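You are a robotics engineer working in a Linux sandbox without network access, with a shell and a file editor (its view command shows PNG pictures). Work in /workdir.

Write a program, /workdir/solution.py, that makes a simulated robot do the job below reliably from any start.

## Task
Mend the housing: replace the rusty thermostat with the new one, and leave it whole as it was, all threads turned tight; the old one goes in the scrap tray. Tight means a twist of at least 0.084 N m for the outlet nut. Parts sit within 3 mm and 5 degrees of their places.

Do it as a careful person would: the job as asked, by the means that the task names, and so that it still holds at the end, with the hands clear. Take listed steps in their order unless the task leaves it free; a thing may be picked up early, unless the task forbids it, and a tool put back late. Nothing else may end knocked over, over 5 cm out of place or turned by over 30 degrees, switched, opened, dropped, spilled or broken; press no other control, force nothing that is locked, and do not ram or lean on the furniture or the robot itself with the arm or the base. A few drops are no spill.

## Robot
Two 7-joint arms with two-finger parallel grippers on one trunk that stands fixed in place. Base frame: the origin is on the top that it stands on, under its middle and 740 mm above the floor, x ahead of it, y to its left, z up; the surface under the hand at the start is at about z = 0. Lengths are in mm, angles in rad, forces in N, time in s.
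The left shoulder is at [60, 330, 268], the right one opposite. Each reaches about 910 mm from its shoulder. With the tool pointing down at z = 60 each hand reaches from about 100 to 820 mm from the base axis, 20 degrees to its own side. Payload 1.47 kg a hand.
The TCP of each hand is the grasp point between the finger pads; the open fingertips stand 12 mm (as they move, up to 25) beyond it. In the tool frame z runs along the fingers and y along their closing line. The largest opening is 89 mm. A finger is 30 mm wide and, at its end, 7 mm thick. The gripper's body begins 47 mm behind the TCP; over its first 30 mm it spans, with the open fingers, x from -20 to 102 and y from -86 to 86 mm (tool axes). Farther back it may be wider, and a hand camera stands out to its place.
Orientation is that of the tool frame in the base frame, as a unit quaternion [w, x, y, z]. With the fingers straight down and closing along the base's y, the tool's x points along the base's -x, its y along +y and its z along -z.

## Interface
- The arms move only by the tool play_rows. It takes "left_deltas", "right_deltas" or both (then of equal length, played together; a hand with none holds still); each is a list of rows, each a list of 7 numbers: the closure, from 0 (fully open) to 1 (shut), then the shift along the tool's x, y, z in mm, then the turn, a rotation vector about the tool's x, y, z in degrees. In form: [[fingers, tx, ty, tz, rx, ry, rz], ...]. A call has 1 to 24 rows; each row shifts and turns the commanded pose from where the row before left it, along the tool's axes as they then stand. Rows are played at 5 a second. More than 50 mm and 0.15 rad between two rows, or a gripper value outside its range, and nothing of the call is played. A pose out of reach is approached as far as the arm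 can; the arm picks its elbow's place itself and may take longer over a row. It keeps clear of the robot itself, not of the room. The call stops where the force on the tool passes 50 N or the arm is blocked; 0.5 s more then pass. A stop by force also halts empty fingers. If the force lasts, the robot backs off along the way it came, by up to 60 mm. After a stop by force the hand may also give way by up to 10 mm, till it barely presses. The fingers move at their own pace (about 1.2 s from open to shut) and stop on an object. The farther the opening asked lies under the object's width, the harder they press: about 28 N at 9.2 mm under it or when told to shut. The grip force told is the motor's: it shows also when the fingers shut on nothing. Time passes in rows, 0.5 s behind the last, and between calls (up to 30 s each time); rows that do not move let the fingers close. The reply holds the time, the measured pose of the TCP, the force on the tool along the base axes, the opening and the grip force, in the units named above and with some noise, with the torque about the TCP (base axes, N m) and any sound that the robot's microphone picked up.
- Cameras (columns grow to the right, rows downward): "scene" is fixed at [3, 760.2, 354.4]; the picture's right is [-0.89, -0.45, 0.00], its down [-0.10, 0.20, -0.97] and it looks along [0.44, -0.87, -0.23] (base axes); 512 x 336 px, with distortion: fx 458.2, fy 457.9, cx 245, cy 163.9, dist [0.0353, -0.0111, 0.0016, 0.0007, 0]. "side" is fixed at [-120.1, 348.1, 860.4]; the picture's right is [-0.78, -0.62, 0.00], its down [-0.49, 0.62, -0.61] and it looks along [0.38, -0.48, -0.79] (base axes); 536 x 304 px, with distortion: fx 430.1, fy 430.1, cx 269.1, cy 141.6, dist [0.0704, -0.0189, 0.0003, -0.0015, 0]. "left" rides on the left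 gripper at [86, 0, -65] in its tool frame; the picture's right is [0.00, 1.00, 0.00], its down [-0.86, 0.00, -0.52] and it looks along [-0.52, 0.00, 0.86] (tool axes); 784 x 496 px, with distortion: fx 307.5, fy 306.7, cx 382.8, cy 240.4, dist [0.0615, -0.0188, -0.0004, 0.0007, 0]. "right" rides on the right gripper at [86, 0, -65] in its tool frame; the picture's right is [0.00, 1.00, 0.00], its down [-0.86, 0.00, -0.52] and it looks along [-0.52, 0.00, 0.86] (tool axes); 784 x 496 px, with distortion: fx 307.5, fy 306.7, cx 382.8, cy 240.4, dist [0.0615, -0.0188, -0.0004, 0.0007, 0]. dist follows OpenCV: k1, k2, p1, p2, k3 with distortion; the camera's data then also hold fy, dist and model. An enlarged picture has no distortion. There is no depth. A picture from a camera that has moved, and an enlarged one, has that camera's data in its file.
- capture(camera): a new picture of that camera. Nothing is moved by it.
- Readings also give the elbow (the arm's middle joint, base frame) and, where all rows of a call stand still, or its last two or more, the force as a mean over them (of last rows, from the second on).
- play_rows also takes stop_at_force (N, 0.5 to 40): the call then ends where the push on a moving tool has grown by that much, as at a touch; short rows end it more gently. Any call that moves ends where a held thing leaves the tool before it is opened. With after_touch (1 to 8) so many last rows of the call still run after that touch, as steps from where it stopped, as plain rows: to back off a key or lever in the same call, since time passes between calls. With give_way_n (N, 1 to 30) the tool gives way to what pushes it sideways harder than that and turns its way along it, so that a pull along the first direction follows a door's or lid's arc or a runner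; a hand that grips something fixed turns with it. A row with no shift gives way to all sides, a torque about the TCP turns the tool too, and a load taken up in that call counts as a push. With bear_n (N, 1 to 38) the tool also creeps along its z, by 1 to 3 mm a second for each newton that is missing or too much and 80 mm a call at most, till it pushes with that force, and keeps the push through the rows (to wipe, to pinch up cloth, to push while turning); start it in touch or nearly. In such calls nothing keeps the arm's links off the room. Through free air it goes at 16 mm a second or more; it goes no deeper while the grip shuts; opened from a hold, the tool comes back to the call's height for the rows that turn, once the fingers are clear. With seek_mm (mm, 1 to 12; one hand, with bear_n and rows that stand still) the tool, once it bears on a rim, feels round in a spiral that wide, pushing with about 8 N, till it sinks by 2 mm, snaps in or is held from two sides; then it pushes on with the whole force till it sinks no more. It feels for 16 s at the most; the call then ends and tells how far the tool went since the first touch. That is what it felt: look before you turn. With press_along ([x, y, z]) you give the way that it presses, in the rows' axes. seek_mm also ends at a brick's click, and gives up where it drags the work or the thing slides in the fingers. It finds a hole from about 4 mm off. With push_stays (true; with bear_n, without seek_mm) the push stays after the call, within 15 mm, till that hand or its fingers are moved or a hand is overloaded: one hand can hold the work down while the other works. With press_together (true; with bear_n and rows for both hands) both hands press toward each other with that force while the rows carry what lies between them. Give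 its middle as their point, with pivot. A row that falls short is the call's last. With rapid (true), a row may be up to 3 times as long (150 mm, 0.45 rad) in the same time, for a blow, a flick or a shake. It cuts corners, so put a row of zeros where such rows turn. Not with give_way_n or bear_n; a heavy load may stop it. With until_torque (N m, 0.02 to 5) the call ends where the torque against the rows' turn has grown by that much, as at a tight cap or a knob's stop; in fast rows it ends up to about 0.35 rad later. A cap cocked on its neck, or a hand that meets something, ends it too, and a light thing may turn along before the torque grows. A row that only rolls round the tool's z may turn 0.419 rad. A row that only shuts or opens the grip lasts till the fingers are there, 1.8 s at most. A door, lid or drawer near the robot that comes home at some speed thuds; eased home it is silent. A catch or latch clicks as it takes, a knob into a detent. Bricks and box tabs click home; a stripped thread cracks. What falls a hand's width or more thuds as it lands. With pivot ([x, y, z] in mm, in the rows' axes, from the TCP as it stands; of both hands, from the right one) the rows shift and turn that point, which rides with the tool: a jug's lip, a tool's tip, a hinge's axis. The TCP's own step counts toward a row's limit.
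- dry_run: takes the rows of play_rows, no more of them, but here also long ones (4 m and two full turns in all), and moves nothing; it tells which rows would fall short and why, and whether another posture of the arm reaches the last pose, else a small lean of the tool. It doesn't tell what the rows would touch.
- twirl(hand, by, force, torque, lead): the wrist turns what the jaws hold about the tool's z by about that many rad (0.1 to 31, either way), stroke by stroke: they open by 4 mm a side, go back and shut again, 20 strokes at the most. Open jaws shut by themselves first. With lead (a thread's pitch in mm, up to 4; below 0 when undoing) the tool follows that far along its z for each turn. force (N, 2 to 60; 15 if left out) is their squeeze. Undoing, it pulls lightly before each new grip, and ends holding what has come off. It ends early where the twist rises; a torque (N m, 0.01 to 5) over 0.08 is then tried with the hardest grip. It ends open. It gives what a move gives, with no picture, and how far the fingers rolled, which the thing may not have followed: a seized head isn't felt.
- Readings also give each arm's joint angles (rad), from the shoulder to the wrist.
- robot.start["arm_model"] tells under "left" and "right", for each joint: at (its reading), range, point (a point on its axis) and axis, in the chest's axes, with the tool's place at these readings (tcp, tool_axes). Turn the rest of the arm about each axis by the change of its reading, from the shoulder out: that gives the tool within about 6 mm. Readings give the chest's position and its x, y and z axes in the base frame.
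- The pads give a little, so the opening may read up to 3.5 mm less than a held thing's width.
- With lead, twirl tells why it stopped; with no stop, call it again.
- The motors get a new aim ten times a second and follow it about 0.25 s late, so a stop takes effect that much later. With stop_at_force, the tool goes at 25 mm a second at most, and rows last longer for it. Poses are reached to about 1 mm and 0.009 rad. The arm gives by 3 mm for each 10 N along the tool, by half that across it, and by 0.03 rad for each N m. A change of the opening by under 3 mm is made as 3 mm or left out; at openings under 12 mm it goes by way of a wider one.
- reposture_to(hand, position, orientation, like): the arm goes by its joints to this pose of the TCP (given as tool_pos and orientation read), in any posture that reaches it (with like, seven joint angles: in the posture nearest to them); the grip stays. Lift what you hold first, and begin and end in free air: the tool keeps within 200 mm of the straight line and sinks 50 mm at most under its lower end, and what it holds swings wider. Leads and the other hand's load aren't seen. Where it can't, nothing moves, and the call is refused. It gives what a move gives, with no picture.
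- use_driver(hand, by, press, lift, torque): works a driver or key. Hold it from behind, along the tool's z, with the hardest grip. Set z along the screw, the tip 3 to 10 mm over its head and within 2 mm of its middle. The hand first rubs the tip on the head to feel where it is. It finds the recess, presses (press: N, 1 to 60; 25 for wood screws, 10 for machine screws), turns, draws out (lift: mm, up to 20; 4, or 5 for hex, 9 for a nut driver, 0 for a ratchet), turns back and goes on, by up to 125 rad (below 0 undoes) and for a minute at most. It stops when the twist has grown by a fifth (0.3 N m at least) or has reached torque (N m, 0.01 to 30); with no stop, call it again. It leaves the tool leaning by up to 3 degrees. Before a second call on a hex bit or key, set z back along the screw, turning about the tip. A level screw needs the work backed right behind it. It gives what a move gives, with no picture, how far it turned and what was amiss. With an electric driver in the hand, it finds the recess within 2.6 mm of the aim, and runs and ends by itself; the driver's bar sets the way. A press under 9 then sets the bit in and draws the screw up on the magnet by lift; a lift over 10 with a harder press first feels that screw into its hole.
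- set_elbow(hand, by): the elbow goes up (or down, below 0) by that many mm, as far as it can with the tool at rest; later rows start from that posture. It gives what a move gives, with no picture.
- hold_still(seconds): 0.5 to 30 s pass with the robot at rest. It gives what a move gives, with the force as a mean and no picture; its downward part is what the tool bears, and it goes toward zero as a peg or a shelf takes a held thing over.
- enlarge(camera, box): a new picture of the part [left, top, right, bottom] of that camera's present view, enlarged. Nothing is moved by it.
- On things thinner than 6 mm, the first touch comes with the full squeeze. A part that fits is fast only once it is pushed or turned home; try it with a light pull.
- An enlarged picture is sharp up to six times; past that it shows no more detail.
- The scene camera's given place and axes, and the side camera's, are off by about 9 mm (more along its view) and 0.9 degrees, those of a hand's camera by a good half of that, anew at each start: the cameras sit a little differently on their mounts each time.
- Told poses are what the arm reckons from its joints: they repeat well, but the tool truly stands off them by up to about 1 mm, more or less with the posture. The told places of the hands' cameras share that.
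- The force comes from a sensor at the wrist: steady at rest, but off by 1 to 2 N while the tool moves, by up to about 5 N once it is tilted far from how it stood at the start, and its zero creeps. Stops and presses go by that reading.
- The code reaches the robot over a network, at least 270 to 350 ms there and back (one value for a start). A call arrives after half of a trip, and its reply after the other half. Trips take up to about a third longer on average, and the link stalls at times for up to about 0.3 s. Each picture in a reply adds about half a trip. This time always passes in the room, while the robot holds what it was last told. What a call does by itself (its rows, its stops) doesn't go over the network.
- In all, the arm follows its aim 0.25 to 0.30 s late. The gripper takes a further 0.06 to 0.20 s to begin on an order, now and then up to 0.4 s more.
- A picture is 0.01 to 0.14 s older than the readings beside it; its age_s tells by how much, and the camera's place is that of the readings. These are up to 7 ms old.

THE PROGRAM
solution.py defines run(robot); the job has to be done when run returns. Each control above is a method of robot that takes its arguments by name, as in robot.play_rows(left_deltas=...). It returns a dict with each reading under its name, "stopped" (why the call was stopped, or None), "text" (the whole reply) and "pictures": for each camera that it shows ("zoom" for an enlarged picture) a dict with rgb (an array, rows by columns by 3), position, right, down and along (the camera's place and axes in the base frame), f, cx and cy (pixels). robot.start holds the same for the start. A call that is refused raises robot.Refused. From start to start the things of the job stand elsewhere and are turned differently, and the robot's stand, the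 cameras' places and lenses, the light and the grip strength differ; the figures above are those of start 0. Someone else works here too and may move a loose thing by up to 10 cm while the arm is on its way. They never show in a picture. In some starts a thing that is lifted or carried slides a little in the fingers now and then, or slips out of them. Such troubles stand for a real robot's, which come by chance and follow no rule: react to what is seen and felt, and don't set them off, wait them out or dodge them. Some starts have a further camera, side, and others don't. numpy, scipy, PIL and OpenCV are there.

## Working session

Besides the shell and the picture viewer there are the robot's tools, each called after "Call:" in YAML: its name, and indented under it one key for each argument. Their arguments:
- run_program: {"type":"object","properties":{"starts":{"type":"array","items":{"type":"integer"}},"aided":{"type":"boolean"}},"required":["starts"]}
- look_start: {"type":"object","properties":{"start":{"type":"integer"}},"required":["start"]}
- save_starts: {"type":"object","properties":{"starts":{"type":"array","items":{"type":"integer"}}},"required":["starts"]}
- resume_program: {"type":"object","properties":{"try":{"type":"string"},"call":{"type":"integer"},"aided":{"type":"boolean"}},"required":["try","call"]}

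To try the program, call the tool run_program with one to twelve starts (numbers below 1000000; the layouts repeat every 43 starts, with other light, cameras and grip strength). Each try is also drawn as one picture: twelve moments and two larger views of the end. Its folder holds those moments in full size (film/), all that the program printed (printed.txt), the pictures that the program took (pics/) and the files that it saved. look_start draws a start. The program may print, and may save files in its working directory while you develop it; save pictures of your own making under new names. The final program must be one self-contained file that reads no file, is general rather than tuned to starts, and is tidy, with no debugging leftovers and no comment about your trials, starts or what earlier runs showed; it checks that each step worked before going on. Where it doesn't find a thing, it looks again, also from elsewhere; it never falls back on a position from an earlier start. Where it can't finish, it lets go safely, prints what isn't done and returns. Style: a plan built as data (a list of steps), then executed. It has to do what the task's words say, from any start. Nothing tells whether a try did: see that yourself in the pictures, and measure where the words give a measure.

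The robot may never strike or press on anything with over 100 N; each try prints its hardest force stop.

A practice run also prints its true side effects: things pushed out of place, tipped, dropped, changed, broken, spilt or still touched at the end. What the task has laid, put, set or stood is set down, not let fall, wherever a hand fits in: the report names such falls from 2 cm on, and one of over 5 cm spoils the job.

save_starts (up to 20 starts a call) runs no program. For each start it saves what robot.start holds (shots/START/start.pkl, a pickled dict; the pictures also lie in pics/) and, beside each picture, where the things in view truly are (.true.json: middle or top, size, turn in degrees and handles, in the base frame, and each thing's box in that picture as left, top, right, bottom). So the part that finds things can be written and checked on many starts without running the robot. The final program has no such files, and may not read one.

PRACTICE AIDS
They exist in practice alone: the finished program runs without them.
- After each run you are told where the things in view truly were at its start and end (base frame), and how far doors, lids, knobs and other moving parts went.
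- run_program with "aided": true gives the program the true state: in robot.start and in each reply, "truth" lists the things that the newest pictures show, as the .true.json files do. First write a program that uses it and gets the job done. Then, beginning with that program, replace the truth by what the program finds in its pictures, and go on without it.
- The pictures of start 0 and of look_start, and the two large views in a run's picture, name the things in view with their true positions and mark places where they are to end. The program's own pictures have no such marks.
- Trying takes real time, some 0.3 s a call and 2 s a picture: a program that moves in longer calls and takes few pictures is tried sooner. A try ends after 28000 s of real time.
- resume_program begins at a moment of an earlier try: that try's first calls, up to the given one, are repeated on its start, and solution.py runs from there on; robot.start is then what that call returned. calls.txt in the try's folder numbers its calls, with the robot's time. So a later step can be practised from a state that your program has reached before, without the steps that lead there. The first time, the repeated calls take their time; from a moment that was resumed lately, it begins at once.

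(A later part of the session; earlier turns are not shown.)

```bash
cd /workdir && sed -n 1,420p src/40_job.py
```

```text
# ---------------------------------------------------------------- the job

SEEN = 0.55             # the least share of its edges that a part must show when it is looked for
CONFIRMED = 0.45        # where it is expected
SUSPECTED = 0.3         # and to be worth a closer look
PITCH = 1.25            # of the studs' thread
STROKE = 240.0
TIGHT = 0.084
ON_TABLE = (2, 2, 0.5, 0.2, 0.2, 2)
IN_HAND = (0.6, 0.6, 2.5, 2, 2, 2)
ASIDES = ((0, 0), (0, 0), (0.8, 0), (-0.8, 0), (0, 0.8), (0, -0.8))


def levelled(pose, z=0.0):
    return upright(*pose[:2, 3], z, yaw_of(pose))


def stands(pose):
    return tilt_of(pose) < 7 and pose[2, 3] < 2.5


def alike(pose, other, period):
    """The pose turned by whole periods until it stands most nearly like the other."""
    turned = yaw_of(other) - yaw_of(pose)
    return pose @ upright(0, 0, 0, turned - wrap(turned, period))


def equivalents(part, pose, hold):
    """The tool poses that have a held part at a pose, or at one that looks the same."""
    return [pose @ upright(0, 0, 0, turn) @ inverse(hold) for turn in np.arange(0, 360, part.period)]


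@dataclasses.dataclass
class Move:
    """One way to pick a part up and let it go otherwise."""
    cost: float
    grasp: Grasp
    rest: np.ndarray                # how it lies afterwards
    release: np.ndarray             # and how when it is let go


def strain(part, pose, grasp):
    """How awkward a grasp is with the part on the table at a pose."""
    tool = pose @ grasp.tool
    if lean_of(tool) > 70:
        return math.inf
    spare = lowest(tool, grasp.opening) - part.model.bottom(pose)
    return math.inf if spare < -1.5 else 0.01 * lean_of(tool) ** 2 + 60 * abs(tool[2, 1]) - 4 * min(spare, 2)


def moves(part, pose):
    """The moves that leave a part no farther from upright."""
    for grasp, firmness in grasps(part):
        pick = strain(part, pose, grasp) - 2 * firmness
        for rest, sway in itertools.product(rests(part), {0, part.sway / 2, part.sway}):
            if pick < math.inf and tilt_of(rest) < tilt_of(pose) + 15:
                easing = pose_of(turn=sway * unit(swing((rest @ grasp.tool)[:3, 2], DOWN)))
                release = grounded(part, easing @ rest)
                cost = pick + strain(part, release, grasp) + 1.5 * sway + (0 if stands(rest) else 150 + tilt_of(rest))
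                if cost < math.inf:
                    yield Move(cost, grasp, rest, release)


def next_grasp(part, rest):
    return min(moves(part, rest), key=lambda move: move.cost).grasp


def mismatch(part, pose, other):
    """How far a part's holes, or else its middle, lie apart at two poses, along each axis."""
    marks = [(-STUD, 0, 0), (STUD, 0, 0)] if part.period == 360 else [(0, 0, 0)]
    return np.abs(apply(pose, marks) - apply(other, marks)).max(axis=0)


class Job:
    """What is known of the work, and the steps that change it."""

    def __init__(self, robot):
        self.arms = [Arm(robot, side) for side in ("left", "right")]
        self.arm = None
        self.table = TableMap()
        self.poses = {}                 # where each thing was last seen
        self.scores = {}                # how well it showed while the table was surveyed
        self.seated = {RUSTY, GASKET, OUTLET, *NUTS}
        self.upset = {NEW}              # parts that may lie otherwise than upright
        self.balks = []                 # tool poses that the hand could not get to
        self.held, self.hold = None, None       # the part in the hand and its pose in tool axes
        self.grasped = None             # the grasp that it was taken with

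    # ---- seeing

    def pose(self, part):
        if part is self.held:
            return self.arm.pose @ self.hold
        return self.poses[HOUSING] @ part.seat if part in self.seated else self.poses[part]

    def loose(self):
        """The parts that are known to stand on the table."""
        return [part for part in self.poses if part not in (HOUSING, TRAY, self.held, *self.seated)]

    def assembly(self):
        """The housing with all that sits on it."""
        return HOUSING.model + total(part.model.at(part.seat) for part in self.seated)

    def screen(self, view, *parts):
        """Whatever may stand in front of these parts."""
        tall = [HOUSING, *self.seated] + [OUTLET] * (OUTLET in self.loose() and OUTLET not in self.upset)
        models = [p.model.blind().at(shifted(self.pose(p), dz=-0.8)) for p in tall if p not in parts]
        if self.held not in (None, *parts):
            models.append(self.held.model.blind().at(view.tool @ self.hold))
        return total(models)

    def follow(self, part, view, guess=None, spread=ON_TABLE):
        """Measure a part that is about where it is expected. Returns its pose, or None."""
        guess = levelled(self.poses[part]) if guess is None else guess
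        leads = [OUTLET] if part is HOUSING and OUTLET in self.seated else []
        model = part.model + total(lead.model.at(lead.seat) for lead in leads)
        pose, support = fit(model, guess, [view], spread, self.screen(view, part, *leads), (10, 5, 3, 2, 2))
        if leads:
            pose, _ = fit(part.model, pose, [view], np.divide(spread, 4), self.screen(view, part), (2, 2))
        return pose if support >= CONFIRMED else None

    def follow_housing(self, view):
        pose = self.follow(HOUSING, view)
        if pose is None:
            raise Setback("the housing is not where it was")
        self.poses[HOUSING] = pose

    def look_alikes(self, part):
        """Poses of the things that a part could be mistaken for, and how far to keep from each."""
        if part in NUTS:
            return [(self.pose(nut), 10) for nut in NUTS if nut is not part and nut is not self.held]
        return [(self.poses[TRAY], 90)] if part in (NEW, RUSTY) and TRAY in self.poses else []

    def spot(self, part, view, around, radius, slack=1.0, least=SEEN):
        """Look for a thing that stands on the table. Returns how well it showed, or 0."""
        model = self.assembly() if part is HOUSING else part.model + part.alone
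        screen = self.screen(view, part) if HOUSING in self.poses and part is not HOUSING else Model()
        pose, score = recognise(view, part, model, around, radius, screen, slack, taken=self.look_alikes(part))
        if score < least:
            return 0
        if part is HOUSING and not self.seated & {OUTLET, GASKET}:
            pose = alike(pose, self.poses[HOUSING], 180)
        self.poses[part] = levelled(pose)
        return score

    def traces(self, part, view):
        twins = [other.model.blind().at(self.pose(other)) for other in {*self.poses, *self.seated}
                 if other is not part and other.colour == part.colour]
        return Traces(view, part.colour, total(twins) + SENSOR.at(self.poses[HOUSING]), self.screen(view, part))

    def lumps(self, part, traces, around, radius):
        """Places within the arm's room where pictures show something that may be a part."""
        room = (self.head_room() > 0) & (self.table.distance(self.poses[HOUSING][:3, 3]) < 400)
        room &= self.table.cells[..., 0] > 60
        return lumps(traces, part.size, around, radius, lambda cells: self.table.at(room, cells))

    def sighting(self, part, views, around):
        """The pose, tipped or raised as it may be, in which close pictures show a loose part, and how well."""
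        traces, seat = [self.traces(part, view) for view in views], self.poses[HOUSING] @ part.seat
        guesses = [shifted(seat, dz=dz) for dz in (5, part.entry) if length(around[:2] - seat[:2, 3]) < part.size]
        for place in self.lumps(part, traces, around, 30 + part.size / 2)[:1]:
            guesses += tumbled(part.model, traces, place, part.size)
        return settle(part, views, guesses, self.screen(views[0], part)) if guesses else (None, 0.0)

    def lookouts(self, part):
        """Tool poses to look for a thing from, with the middle and radius of the search."""
        arm, housing = self.arm, self.poses[HOUSING][:3, 3]
        if part in self.poses:
            place = self.poses[part][:3, 3]
            yield self.above(place, TRAVEL_HEIGHT), place, 130
            yield self.above(place, 300, arm.easy_yaw(place)), place, 220
        middle = (housing + arm.shoulder) / 2
        for place in (housing, middle + 0.3 * (housing - middle)):
            for roll in (-110, 0, 110):
                yield self.above(place, 340, arm.easy_yaw(place) + roll), place, 450

    def locate(self, part):
        """Go over a thing and find it, from elsewhere if need be."""
        for lookout, around, radius in self.lookouts(part):
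            self.go(lookout)
            view = self.arm.look()
            if part is not HOUSING and self.spot(part, view, around, radius):
                return view
            pose = self.follow(part, view) if part in self.poses and radius < 300 else None
            if pose is not None:
                self.poses[part] = pose
                return view
            if part is HOUSING and self.spot(part, view, around, radius):
                return view
        raise Setback(f"the {part.name} is nowhere to be seen")

    def search(self, part):
        """Find a loose part however it lies: first from above, then from two places close by."""
        traces, tried, self.arm.opening = [], [], 60
        for lookout, around, radius in self.lookouts(part):
            self.go(lookout)
            view = self.arm.look()
            self.table.add(view)
            if part is NEW and not self.balks and self.spot(part, view, around, radius, least=0.75):
                return
            traces.append(self.traces(part, view))
            places = self.lumps(part, traces[-2:], around, radius) or self.lumps(part, traces[-1:], around, radius)
            for place in [p for p in places if all(length(p - other) > part.size for other in tried)][:2]:
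                tried.append(place)
                pose, score = self.sighting(part, self.close_views(part, place), place)
                if score >= SEEN:
                    self.poses[part] = pose
                    return
        raise Setback(f"the {part.name} is nowhere to be seen")

    def close_views(self, part, place):
        """Two pictures of a place from side by side, as low as the hand safely gets."""
        arm, obstacles, views = self.arm, self.obstacles(), []
        pairs = [[self.above(apply(upright(*place, yaw), (30, y, 0)), height, yaw) for y in (-35, 35)]
                 for yaw in range(0, 360, 20) for height in (place[2] + 2 * part.size + 55, 175 + part.size / 2)]
        for tool in max(pairs, key=lambda pair: min(self.ease(tool, obstacles) - 0.2 * tool[2, 3] for tool in pair)):
            if not views:
                self.go(tool)
            elif arm.feel(tool, 12, step=10):
                raise Balk(tool, "the hand met something while it looked")
            views.append(arm.look())
        return views

    def follow_hold(self, view):
        """Measure how the held part sits in the hand; it may have slid down."""
        self.check_hold()
        part, known, screen = self.held, view.tool @ self.hold, self.screen(view, self.held)
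        fits = [fit(part.model, shifted(known, dz=-slide), [view], IN_HAND, screen, (6, 4, 3, 2, 2))
                for slide in (0, 6, 12)]
        pose, support = max(fits, key=lambda result: result[1] - 0.007 * abs(result[0][2, 3] - known[2, 3]))
        if support >= (CONFIRMED if pose[2, 3] < known[2, 3] + 3 else 0.7) and mismatch(part, pose, known).max() > 0.5:
            self.hold = inverse(view.tool) @ pose

    def check_hold(self):
        if self.held and self.arm.width < self.grasped.width - 5:
            part, self.poses[self.held] = self.held, levelled(self.pose(self.held))
            self.held = None
            self.upset.add(part)
            raise Setback(f"the {part.name} has slipped out of the fingers")

    # ---- moving about

    def above(self, place, height, yaw=None):
        """A tool pose over a place, or as near it as the arm reaches."""
        arm = self.arm
        if yaw is None:
            roll = wrap(yaw_of(arm.pose) - arm.easy_yaw(place))
            yaw = arm.easy_yaw(place) + np.clip(roll, -130, 130)
        way = np.subtract(place[:2], arm.shoulder[:2])
        limit = math.sqrt(680 ** 2 - (height + 225 - arm.shoulder[2]) ** 2)
        return pointing_down((*arm.shoulder[:2] + unit(way) * np.clip(length(way), 170, limit), height), yaw)

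    def off_robot(self):
        """The cells of the table that are clear of the robot's own feet."""
        feet = [arm.shoulder for arm in self.arms] + [np.array([20.0, 0.0])]
        return np.min([self.table.distance(foot) for foot in feet], axis=0) > 100

    def head_room(self):
        """For each cell of the table, how far it is from anything that may be tall."""
        table = self.table
        free = table.bare | table.low | (table.distance(self.poses[HOUSING][:3, 3]) < 100)
        return table.room(free & self.off_robot())

    def obstacles(self):
        """For each kind of thing in the hand's way, how far each cell is from it, and its height."""
        table, outlet_on = self.table, OUTLET in self.seated
        found = [(self.head_room(), 300), (table.room(table.bare), 32), (np.zeros(table.SHAPE), 0),
                 (table.distance(self.poses[HOUSING][:3, 3]) - 60, 138 if outlet_on else STUD_TOP)]
        if OUTLET in self.loose():
            found.append((table.distance(self.poses[OUTLET][:3, 3]) - 60, 75))
        return [(np.maximum(distance, 0), height) for distance, height in found]

    def go(self, goal):
        """Travel to a pose: with a load slowly and just over the housing, and high up past anything tall."""
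        arm, height = self.arm, TRAVEL_HEIGHT
        if self.held:
            drop = max(tool[2, 3] - self.held.model.bottom(tool @ self.hold) for tool in (arm.pose, goal))
            height = drop + (148 if OUTLET in self.seated else 122)
        way = np.linspace(arm.pose[:2, 3], goal[:2, 3], 20)
        if length(way[-1] - way[0]) > 60 and self.table.at(self.head_room(), way).min() < 25:
            far = np.linalg.norm(way - arm.shoulder[:2], axis=1).max()
            height = np.clip(math.sqrt(max(695 ** 2 - far ** 2, 0)) + arm.shoulder[2] - 225, TRAVEL_HEIGHT, 345)
        try:
            arm.travel(goal, height, 20 if self.held else 45)
        finally:
            self.check_hold()

    def ease(self, tool, obstacles):
        """How comfortable a tool pose is for the arm, and how clear the hand keeps of things."""
        arm, shape, roll = self.arm, hand(30), abs(self.arm.roll(tool))
        balls = np.r_[np.c_[apply(tool, shape[:, :3]), shape[:, 3]], [[*arm.shoulder + arm.wrist(tool)[0], 65]]]
        gaps = np.min([np.hypot(self.table.at(distance, balls[:, :2]), np.maximum(balls[:, 2] - height, 0))
                       for distance, height in obstacles], axis=0) - balls[:, 3]
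        balked = sum(50 * (tool[:3, :3] * balk[:3, :3]).sum(axis=0).clip(0).prod()
                     for balk in self.balks if apart(tool, balk) < 70)
        return (np.minimum(gaps, 30).sum() + 3 * np.minimum(gaps, 0).sum() - balked
                - 0.1 * roll - 5 * max(0, roll - EASY_ROLL) - 500 * max(0, 0.5 - arm.flexed(tool))
                - 500 * (not arm.reaches(shifted(tool, dz=45))))

    def clear(self, tool, opening, part, pose):
        """Whether the hand keeps off the known things on its way to a grasp."""
        things = [(other, self.pose(other)) for other in (HOUSING, *self.seated, *self.poses) if other is not part]
        points = np.concatenate([apply(at, thing.model.edges[::2, :3]) for thing, at in [(part, pose), *things]])
        points, balls = points[np.linalg.norm(points - tool[:3, 3], axis=1) < 280], hand(opening)
        for distance in (0, 15, 30, 45, 70):
            local = apply(inverse(backed(tool, distance)), points)
            if (gripper(opening).gap(local) < 0
                    or (np.linalg.norm(local[:, None] - balls[:, :3], axis=2) < balls[:, 3]).any()):
                return False
        return True

    def easiest(self, part, pose, hold):
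        """Of the equivalent tool poses, the easiest."""
        obstacles = self.obstacles()
        return max(equivalents(part, pose, hold), key=lambda tool: self.ease(tool, obstacles))

    def nearest(self, part, pose, hold):
        """Of the same poses, the one that needs the least turn of the hand."""
        return alike(pose, self.arm.pose @ hold, part.period) @ inverse(hold)

    def clear_view(self, part, pose, hold):
        """Of the same poses, the one whose camera stands farthest from the outlet's pipe."""
        pipe = self.poses[HOUSING] @ upright(0, 90, 0)
        tools = [tool for tool in equivalents(part, pose, hold) if abs(self.arm.roll(tool)) < EASY_ROLL]
        return max(tools, key=lambda tool: apart(tool @ CAMERA, pipe))

    def free_spot(self, part):
        """A place on the bare table where a part can be set down and fetched again; big parts choose first."""
        table = self.table
        away, reach = table.distance(self.poses[HOUSING][:3, 3]), table.distance(self.arm.shoulder)
        room = np.min([distance for distance, height in self.obstacles() if height > 50], axis=0)
        free = table.bare & self.off_robot() & (away > 88)
        for other in self.loose():
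            free &= table.distance(self.poses[other][:3, 3]) > other.radius
        for claimant in [big for big in (OUTLET, GASKET) if big in self.seated or big is part] + [part]:
            spare = table.room(free) - claimant.radius
            score = (2 * np.minimum(spare, 25) + 4 * np.minimum(spare, 0) + np.minimum(room, 90) - 0.15 * away
                     - 500 * ((reach < 220) | (reach > 620)))
            spot = table.cells[np.unravel_index(np.argmax(score), score.shape)]
            free &= table.distance(spot) > claimant.radius
            if claimant is part:
                return spot

    def places(self, spot, rest, *tools):
        """The poses of a part in a rest at a spot; first those that suit these tool poses in its axes."""
        obstacles, now = self.obstacles(), yaw_of(self.arm.pose)

        def merit(place):
            turn = wrap(yaw_of(place @ tools[0]) - now)
            return sum(self.ease(place @ tool, obstacles) for tool in tools) - 0.1 * abs(turn)

        start = now - yaw_of(rest @ tools[0])
        return sorted((upright(*spot, 0, start + turn) @ rest for turn in range(-180, 180, 15)), key=merit, reverse=True)

    def put_away(self):
        """Set the held part down on the bare table, tipped as it is."""
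        part, pose = self.held, self.pose(self.held)
        rest = np.eye(4) if tilt_of(pose) < 10 else grounded(part, shifted(pose, *-pose[:3, 3]))
        places = self.places(self.free_spot(part), rest, inverse(self.hold))
        self.set_down(next((place for place in places if self.arm.can(place @ inverse(self.hold))), places[0]))

    # ---- handling

    def grasp(self, part, grasp=None, choose=None):
        """Find a part and shut the fingers on it."""
        arm, seated, grasp = self.arm, part in self.seated, grasp or part.grasp
        if not seated:
            self.stand_up(part)
        hold, arm.opening = inverse(grasp.tool), grasp.opening
        view = self.locate(HOUSING if seated else part)
        pose = self.measure(part, view) if seated else self.poses[part]
        self.go(backed((choose or self.easiest)(part, pose, hold), grasp.hover))
        view = arm.look()
        if seated:
            self.follow_housing(view)
        self.close_on(part, grasp, self.nearest(part, self.measure(part, view, pose), hold))

    def close_on(self, part, grasp, tool):
        """Feel down to a grasp and shut the fingers; for a flat part they go down on the table."""
        arm, sunk = self.arm, max(0, -lowest(tool, grasp.width))
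        arm.move(backed(tool, grasp.hover - 8))
        if arm.feel(tool, 5) and arm.pose[2, 3] > tool[2, 3] + sunk + 2.5:
            raise Balk(tool, f"the fingers met something on the way to the {part.name}")
        self.grasped, self.hold = grasp, inverse(arm.pose) @ tool @ inverse(grasp.tool)
        if sunk > 2:
            arm.move(shifted(arm.pose, dz=-1))
        arm.grip(0)
        if abs(arm.width - grasp.width) > 3.5:
            raise Setback(f"the fingers have not got the {part.name}")

    def stand_up(self, part):
        """See to it that a loose part stands upright on the table, where the hand can get at it."""
        for _ in range(6):
            if part not in self.upset:
                return
            self.search(part)
            if stands(self.poses[part]) and all(apart(self.poses[part], balk) > 70 for balk in self.balks):
                self.poses[part] = levelled(self.poses[part])
                self.upset.discard(part)
            else:
                self.turn_over(part)
        raise Setback(f"the {part.name} won't stand")

    def turn_over(self, part):
        """Pinch a part where it can be had, and set it down in the open, upright or nearer to that."""
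        arm = self.arm
        grasp, place = self.best_move(part)
        arm.opening = grasp.opening
        self.go(backed(self.poses[part] @ grasp.tool, grasp.hover))
        view = arm.look()
        pose, support = fit(part.model, self.poses[part], [view], (1, 1, 0.5, 1, 1, 2), self.screen(view, part),
                            (5, 3, 2, 2))
        if support < SUSPECTED:
            raise Setback(f"the {part.name} is not where it was")
        self.close_on(part, grasp, pose @ grasp.tool)
        self.lift(part, 25)
        self.set_down(place)

    def best_move(self, part):
        """A grasp and a pose to let go in that bring a part as far toward upright as the arm can."""
```

```bash
cd /workdir && sed -n 421,820p src/40_job.py
```

```text
        pose, obstacles, spot = self.poses[part], self.obstacles(), self.free_spot(part)
        ease, blocked = functools.cache(lambda grasp: self.ease(pose @ grasp.tool, obstacles)), set()
        for move in sorted(moves(part, pose), key=lambda move: move.cost - ease(move.grasp)):
            grasp, tool = move.grasp, pose @ move.grasp.tool
            if grasp in blocked or not (self.clear(tool, grasp.opening, part, pose)
                                        and self.arm.can(backed(tool, grasp.hover), tool)):
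                blocked.add(grasp)
                continue
            tools = [grasp.tool] + ([] if stands(move.rest) else [next_grasp(part, move.rest).tool])
            for place in self.places(spot, move.release, *tools)[:3]:
                if self.clear(place @ grasp.tool, grasp.opening, part, place) and self.arm.can(tool, place @ grasp.tool):
                    return grasp, place
        raise Setback(f"the hand can't get at the {part.name}")

    def measure(self, part, view, guess=None):
        """The pose of a part that stands on the table or sits on the housing; a nut may be anywhere on its stud."""
        place, on_stud = self.pose(part), part in NUTS and part in self.seated
        if part not in self.seated:
            place = levelled(place, self.poses[HOUSING][2, 3])
        start = upright(*place[:3, 3], yaw_of(place if guess is None else guess))
        guesses = [start @ upright(0, 0, z, turn) for z in ((0, 4, 8) if on_stud else [0])
                   for turn in ((0, 20, 40) if part in NUTS else [0])]
        spread = (2, 2, 0.5, 0.2, 0.2, 5)
        if part in self.seated:
            spread = (0.3, 0.3, 2, 0.2, 0.2, 8) if on_stud else (1, 1, 1, 0.2, 0.2, 5)
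        screen = self.screen(view, part)
        pose, support = max((fit(part.model, guess, [view], spread, screen, (8, 5, 3, 2, 2)) for guess in guesses),
                            key=lambda result: result[1])
        if support < CONFIRMED:
            raise Setback(f"the {part.name} is not where it was")
        if on_stud:
            return upright(*place[:2, 3], max(place[2, 3], pose[2, 3]), yaw_of(pose))
        return levelled(pose, place[2, 3])

    def lift(self, part, height):
        """Draw the gripped part straight up, gently."""
        self.held, self.balks = part, []
        self.seated.discard(part)
        stuck = self.arm.feel(shifted(self.arm.pose, dz=height), 12)
        self.check_hold()
        if stuck:
            raise Setback(f"the {part.name} sticks")

    def set_down(self, place):
        """Lower the held part to a pose until it touches, and let go."""
        arm, part = self.arm, self.held
        self.go(shifted(place, dz=45) @ inverse(self.hold))
        self.follow_hold(arm.look())
        tool = place @ inverse(self.hold)
        arm.move(shifted(tool, dz=42))
        touched = arm.feel(shifted(tool, dz=14), 4) or arm.feel(shifted(tool, dz=-8), 3.5, step=2)
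        self.check_hold()
        if touched and arm.pose[2, 3] > tool[2, 3] + max(0, -lowest(tool, self.grasped.width)) + 8:
            self.table.bare &= self.table.distance(place[:3, 3]) > 50
            raise Setback(f"something is in the way of the {part.name}")
        self.let_go(place)

    def let_go(self, place):
        self.poses[self.held], self.held = place, None
        self.back_off()

    def back_off(self):
        self.arm.grip(self.grasped.opening)
        self.arm.move(backed(self.arm.pose, self.grasped.hover), step=20)

    def line_up(self, height, aside):
        """Bring the held part exactly over its seat by sight. Returns the tool's pose at the seat."""
        arm, part = self.arm, self.held
        for count in range(4):
            seat = levelled(self.poses[HOUSING], self.poses[HOUSING][2, 3]) @ part.seat
            tool = shifted(self.nearest(part, seat, self.hold), *aside)
            goal = shifted(tool, dz=height)
            if count == 3 or (mismatch(part, goal @ self.hold, self.pose(part)) < (0.35, 0.35, 1)).all():
                break
            arm.move(goal, step=15)
            view = arm.look()
            self.follow_hold(view)
            self.follow_housing(view)
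        return tool

    def insert(self, depth, choose=None):
        """Lower the held part onto the housing until it is at most that far over its seat."""
        arm, part = self.arm, self.held
        tool = (choose or self.easiest)(part, self.poses[HOUSING] @ part.seat, self.hold)
        self.go(shifted(tool, dz=(148 if OUTLET in self.seated else 116) - part.seat[2, 3]))
        view = arm.look()
        self.follow_hold(view)
        self.follow_housing(view)
        for aside in ASIDES:
            tool = self.line_up(part.entry + 4, aside)
            arm.feel(shifted(tool, dz=depth - 4), 4, step=2)
            if part in NUTS and arm.pose[2, 3] - tool[2, 3] >= depth:
                arm.seek()
            self.check_hold()
            if arm.pose[2, 3] - tool[2, 3] < depth:
                return
            arm.move(shifted(arm.pose, dz=tool[2, 3] + part.entry + 7 - arm.pose[2, 3]), step=4)
        raise Setback(f"the {part.name} does not go onto its seat")

    def regrip(self, sweep):
        """Rows that let go of a nut, turn the hand by a sweep and take the nut again."""
        arm, count = self.arm, math.ceil(abs(sweep) / 24)
        arm.opening = 21
        rows = [arm.row()] + [arm.row(turn=(0, 0, -sweep / count))] * count
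        arm.opening = 0
        return rows + [arm.row()]

    def stroke(self, sweep, step=24.0, pitch=PITCH):
        """Rows that turn the held nut along its thread; below 0 is clockwise from above."""
        count = round(abs(sweep) / step)
        rises = np.diff(np.round(np.linspace(0, pitch * sweep / 360, count + 1), 1))
        return [self.arm.row((0, 0, -rise), (0, 0, -sweep / count)) for rise in rises]

    def start_of_stroke(self, sweep):
        """A chooser of the grasp on a nut that leaves the wrist room for a stroke."""
        return lambda *grasp: min(equivalents(*grasp), key=lambda tool: abs(self.arm.roll(tool) + sweep / 2))

    # ---- the steps

    def find_housing(self):
        for x, pitch in ((370, 20), (460, 0), (400, 40)):
            for arm in self.arms:
                arm.travel(pointing_down((x, arm.sign * 150, 380), arm.sign * 15, pitch), 340)
                self.survey(arm.look())
            if HOUSING in self.poses:
                return
        raise Setback("the housing is nowhere to be seen")

    def survey(self, view):
        """Note the bare table in a picture, and the things that it shows better than any before."""
        self.table.add(view)
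        for part in (TRAY, NEW) if self.arm else (HOUSING, TRAY, NEW):
            best = self.scores.get(part, SEEN)
            score = self.spot(part, view, (450, 0), 480, slack=3, least=best)
            if score:
                self.scores[part] = score
        if NEW in self.poses and TRAY in self.poses and apart(self.poses[NEW], self.poses[TRAY]) < 90:
            del self.poses[NEW], self.scores[NEW]

    def choose_arm(self):
        """The nearer arm on the side of the gasket's tab works; the other waits out of the way."""
        def cost(arm):
            x, y, _ = apply(inverse(self.poses[HOUSING]), arm.shoulder)
            return y > 0, math.hypot(x, y)
        self.arm, idle = sorted(self.arms, key=cost)
        position = idle.shoulder + (430, -20 * idle.sign, 230)
        idle.move(pointing_down(position, idle.easy_yaw(position) - idle.sign * 135))

    def calibrate(self):
        """Find how the camera truly sits on the hand, from views of the housing all round."""
        arm, model, told, seen = self.arm, self.assembly(), [], []
        arm.mount = np.eye(4)
        for roll in (-120, 0, 120):
            place = self.poses[HOUSING][:3, 3]
            arm.travel(pointing_down((*place[:2], 215), arm.easy_yaw(place) + arm.sign * roll), 340)
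            view = arm.look()
            pose, score = recognise(view, HOUSING, model, place, 130, slack=3)
            if score < SEEN:
                self.locate(HOUSING)
                raise Setback("the housing is not where it was")
            pose, _ = fit(model, pose, [view], (2, 2, 3, 0.7, 0.7, 1), reaches=(6, 3, 2, 2, 2))
            self.poses[HOUSING] = levelled(pose)
            told.append(view.pose)
            seen.append(inverse(view.pose) @ pose)
            self.survey(view)

        def misfit(x):
            marks, twist = oblong(70, -100, 100, -100, 100), CAMERA[2, :3] @ x[6:]
            return np.append([apply(camera @ pose_of(x[3:6], x[6:]) @ housing, marks)
                              - apply(upright(x[0], x[1], 0, x[2]), marks) for camera, housing in zip(told, seen)], twist)

        housing = self.poses[HOUSING]
        result = least_squares(misfit, [*housing[:2, 3], yaw_of(housing)] + [0] * 6)
        if np.abs(result.fun).max() > 1.2:
            raise Setback("the views of the housing disagree")
        arm.mount = pose_of(result.x[3:6], result.x[6:])
        self.poses[HOUSING] = upright(*result.x[:2], 0, result.x[2])

    def unscrew(self, part):
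        arm = self.arm
        if part in self.seated:
            self.grasp(part, choose=self.start_of_stroke(STROKE))
            for count in range(16):
                arm.play((self.regrip(-STROKE) if count else []) + self.stroke(STROKE))
                if count >= 9:
                    before = arm.pose
                    if not arm.feel(shifted(before, dz=7), 3.5, step=1.5):
                        break
                    arm.move(before)
            else:
                raise Setback(f"the {part.name} does not come off")
            self.lift(part, 10)
        self.lay_aside(part)

    def lay_aside(self, part):
        if part in self.seated:
            self.grasp(part)
            self.lift(part, part.entry + 6)
        if part is self.held:
            self.put_away()
        self.stand_up(part)
        self.locate(part)

    def peel_off(self, part):
        """The gasket tends to cling: it is given time to peel off while the studs still guide it."""
        if part in self.seated:
            self.grasp(part)
            for rise, looks in ((12, 8), (14, 20)):
                self.lift(part, rise)
                for _ in range(looks):
                    self.arm.wait(8)
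                    if self.gasket_lies(self.arm.look(False)):
                        break
            self.lift(part, 14)
        self.lay_aside(part)

    def gasket_lies(self, view):
        self.follow_housing(view)
        seat = self.pose(GASKET)
        _, support = fit(GASKET.model, seat, [view], (1, 1, 0.3, 0.3, 0.3, 1), self.screen(view, GASKET), (5, 3, 2, 2))
        return support > 0.73

    def tray_place(self, hold):
        """Where in the tray a thermostat that is held like this can be set, or None."""
        arm, tray, grasp = self.arm, levelled(self.poses[TRAY]), inverse(hold)
        towards = apply(inverse(tray), arm.shoulder)[:2]
        for limit in (15, 25, 34):
            x, y, _ = apply(tray, (*np.clip(towards, -limit, limit), 0))
            place = upright(x, y, 4, arm.easy_yaw((x, y)) - yaw_of(grasp))
            if all(arm.reaches(shifted(place, dz=dz) @ grasp) for dz in (0, 45)):
                return place
        return None

    def scrapped(self, view):
        """Whether a picture shows a thermostat's worth of rust within the tray."""
        grid = [(x, y, 24) for x in range(-60, 61, 4) for y in range(-60, 61, 4)]
        return RUSTY not in self.seated and view.has("rust", apply(self.poses[TRAY], grid)).mean() > 0.1

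    def scrap(self, part):
        if self.scrapped(self.locate(TRAY)):
            return
        choices = [leaning_grasp(pitch) for pitch in (0, 15, 25, 35, 42, 48)]
        self.grasp(part, next((g for g in choices if self.tray_place(inverse(g.tool)) is not None), choices[-1]))
        self.lift(part, 42 if part in self.seated else 15)
        place = self.tray_place(self.hold)
        if place is None:
            raise Setback("the scrap tray is out of reach")
        self.go(shifted(place, dz=45) @ inverse(self.hold))
        if self.follow(TRAY, self.arm.look()) is None:
            raise Setback("the scrap tray is not where it was")
        self.set_down(place)
        if not self.scrapped(self.arm.look()):
            raise Setback(f"the {part.name} is not in the scrap tray")

    def put_on(self, part, depth=1.5):
        """Fetch a part and set it on the housing, at most depth over its seat."""
        if part in self.seated:
            return
        self.grasp(part)
        view = self.arm.look(free=False)
        self.poses[part] = view.tool @ self.hold
        self.hold = inverse(view.tool) @ alike(self.measure(part, view), self.poses[part], part.period)
        self.lift(part, 15)
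        self.insert(depth, self.clear_view if part in NUTS else None)
        self.let_go(self.poses[HOUSING] @ part.seat)
        self.check_seat(part, self.arm.look())

    def check_seat(self, part, view):
        """Count a part as seated if the picture shows it there."""
        if part is NEW and RUSTY in self.seated:
            return
        self.seated.add(part)
        try:
            self.follow_housing(view)
            if part.shows(view, self.measure(part, view)) < SUSPECTED:
                raise Setback(f"the {part.name} is not on its seat")
        except Setback:
            self.seated.discard(part)
            raise
        self.upset.discard(part)

    def screw_on(self, part):
        arm = self.arm
        if part not in self.seated:
            self.put_on(part, 10.5)
        self.grasp(part, choose=self.start_of_stroke(-STROKE))
        home, floor = yaw_of(arm.pose), (self.pose(part) @ part.grasp.tool)[2, 3] + 1
        for _ in range(16):
            back = 60 * round(((home - yaw_of(arm.pose) + 30) % 360 - 30) / 60)
            if back:
                arm.play(self.regrip(back))
            height = arm.pose[2, 3] - floor
            rows = self.stroke(-STROKE, 24 if height > 2.5 else 10, PITCH if height > 0 else 0)
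            if arm.play(rows, until_torque=0.1) and self.tighten() > 1.25 * TIGHT:
                break
        else:
            raise Setback(f"the {part.name} does not get tight")
        self.back_off()
        view = arm.look()
        self.follow_housing(view)
        if self.measure(part, view)[2, 3] > self.pose(part)[2, 3] + 3:
            self.unscrew(part)
            raise Setback(f"the {part.name} has jammed above its seat")

    def tighten(self):
        """Turn the held nut on by small steps until it is well tight, or its corners spread the jaws.

        A light push keeps the housing from turning along. Returns the twist that the nut has taken."""
        arm, twists, twist = self.arm, [], 0.0
        arm.play([arm.row((0, 0, 1.5))])
        while len(twists) < 3 or (len(twists) < 16 and twist < 2 * TIGHT and arm.width < 14.1):
            arm.play(self.stroke(-3, 3))
            twists.append(arm.reading("wrist_torque")[2])
            twist = max(twist, sum(twists[-3:]) / 3)
        arm.play([arm.row((0, 0, -1.5))])
        print("twists", np.round(twists, 3))
        return twist

    def free_hand(self):
        """Get the hand clear of the work, and set down whatever it holds."""
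        arm = self.arm
        if self.held is None:
            arm.grip(max(arm.opening, min(arm.width + 12, FULL_OPENING)))
        if arm.pose[2, 3] < 170:
            arm.feel(arm.raised(backed(arm.pose, 20), min(arm.pose[2, 3] + 60, 190)), 12)
        self.check_hold()
        if self.held:
            self.put_away()

    def withdraw(self):
        if self.arm:
            self.free_hand()
            self.arm.move(self.arm.raised(self.arm.pose, 260))

    def recover(self, setback, *parts):
        """After a setback: empty the hand, see where the housing is, and whether the step's part is on it."""
        if isinstance(setback, Balk):
            self.balks.append(setback.tool)
        if self.arm is None:
            return
        self.free_hand()
        self.arm.unwind(self.above(self.arm.pose[:3, 3], 300))
        view = self.locate(HOUSING)
        for part in parts:
            self.upset.add(part)
            with contextlib.suppress(Setback):
                self.check_seat(part, view)


def leaning_grasp(pitch):
    """A grasp on a thermostat's bridge with the fingers leaning, their lower corner just clear of it."""
    slope = max(math.tan(math.radians(pitch)), 1e-6)
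    middle = (min(30 * math.cos(math.radians(pitch)), 10 / slope) - 10 * slope) / 2
    return dataclasses.replace(RUSTY.grasp, tool=pointing_down((middle, 0, 31.3), 0, pitch) @ pose_of((15, 0, -25)))


PLAN = [
    ("find the housing", Job.find_housing),
    ("choose the arm", Job.choose_arm),
    ("calibrate the hand camera", Job.calibrate),
    ("find the new thermostat and stand it up", Job.stand_up, NEW),
    ("take off the first nut", Job.unscrew, NUTS[0]),
    ("take off the second nut", Job.unscrew, NUTS[1]),
    ("take off the outlet", Job.peel_off, OUTLET),
    ("take off the gasket", Job.lay_aside, GASKET),
    ("put the rusty thermostat in the scrap tray", Job.scrap, RUSTY),
    ("seat the new thermostat", Job.put_on, NEW),
    ("put the gasket back", Job.put_on, GASKET),
    ("put the outlet back", Job.put_on, OUTLET),
    ("screw on the first nut", Job.screw_on, NUTS[0]),
    ("screw on the second nut", Job.screw_on, NUTS[1]),
    ("check that the first nut is still tight", Job.screw_on, NUTS[0]),
    ("take the hand away", Job.withdraw),
]


def attempt(job, title, action, *parts):
    setback = None
    for _ in range(8):
        try:
            if setback:
                job.recover(setback, *parts)
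            action(job, *parts)
            print("done:", title)
            return True
        except Setback as trouble:
            setback = trouble
            print(f"setback ({title}): {setback}")
    return False


def run(robot):
    job = Job(robot)
    for index, step in enumerate(PLAN):
        if not attempt(job, *step):
            attempt(job, *PLAN[-1])
            print("NOT DONE:", "; ".join(title for title, *_ in PLAN[index:-1] or PLAN[-1:]))
            return
```

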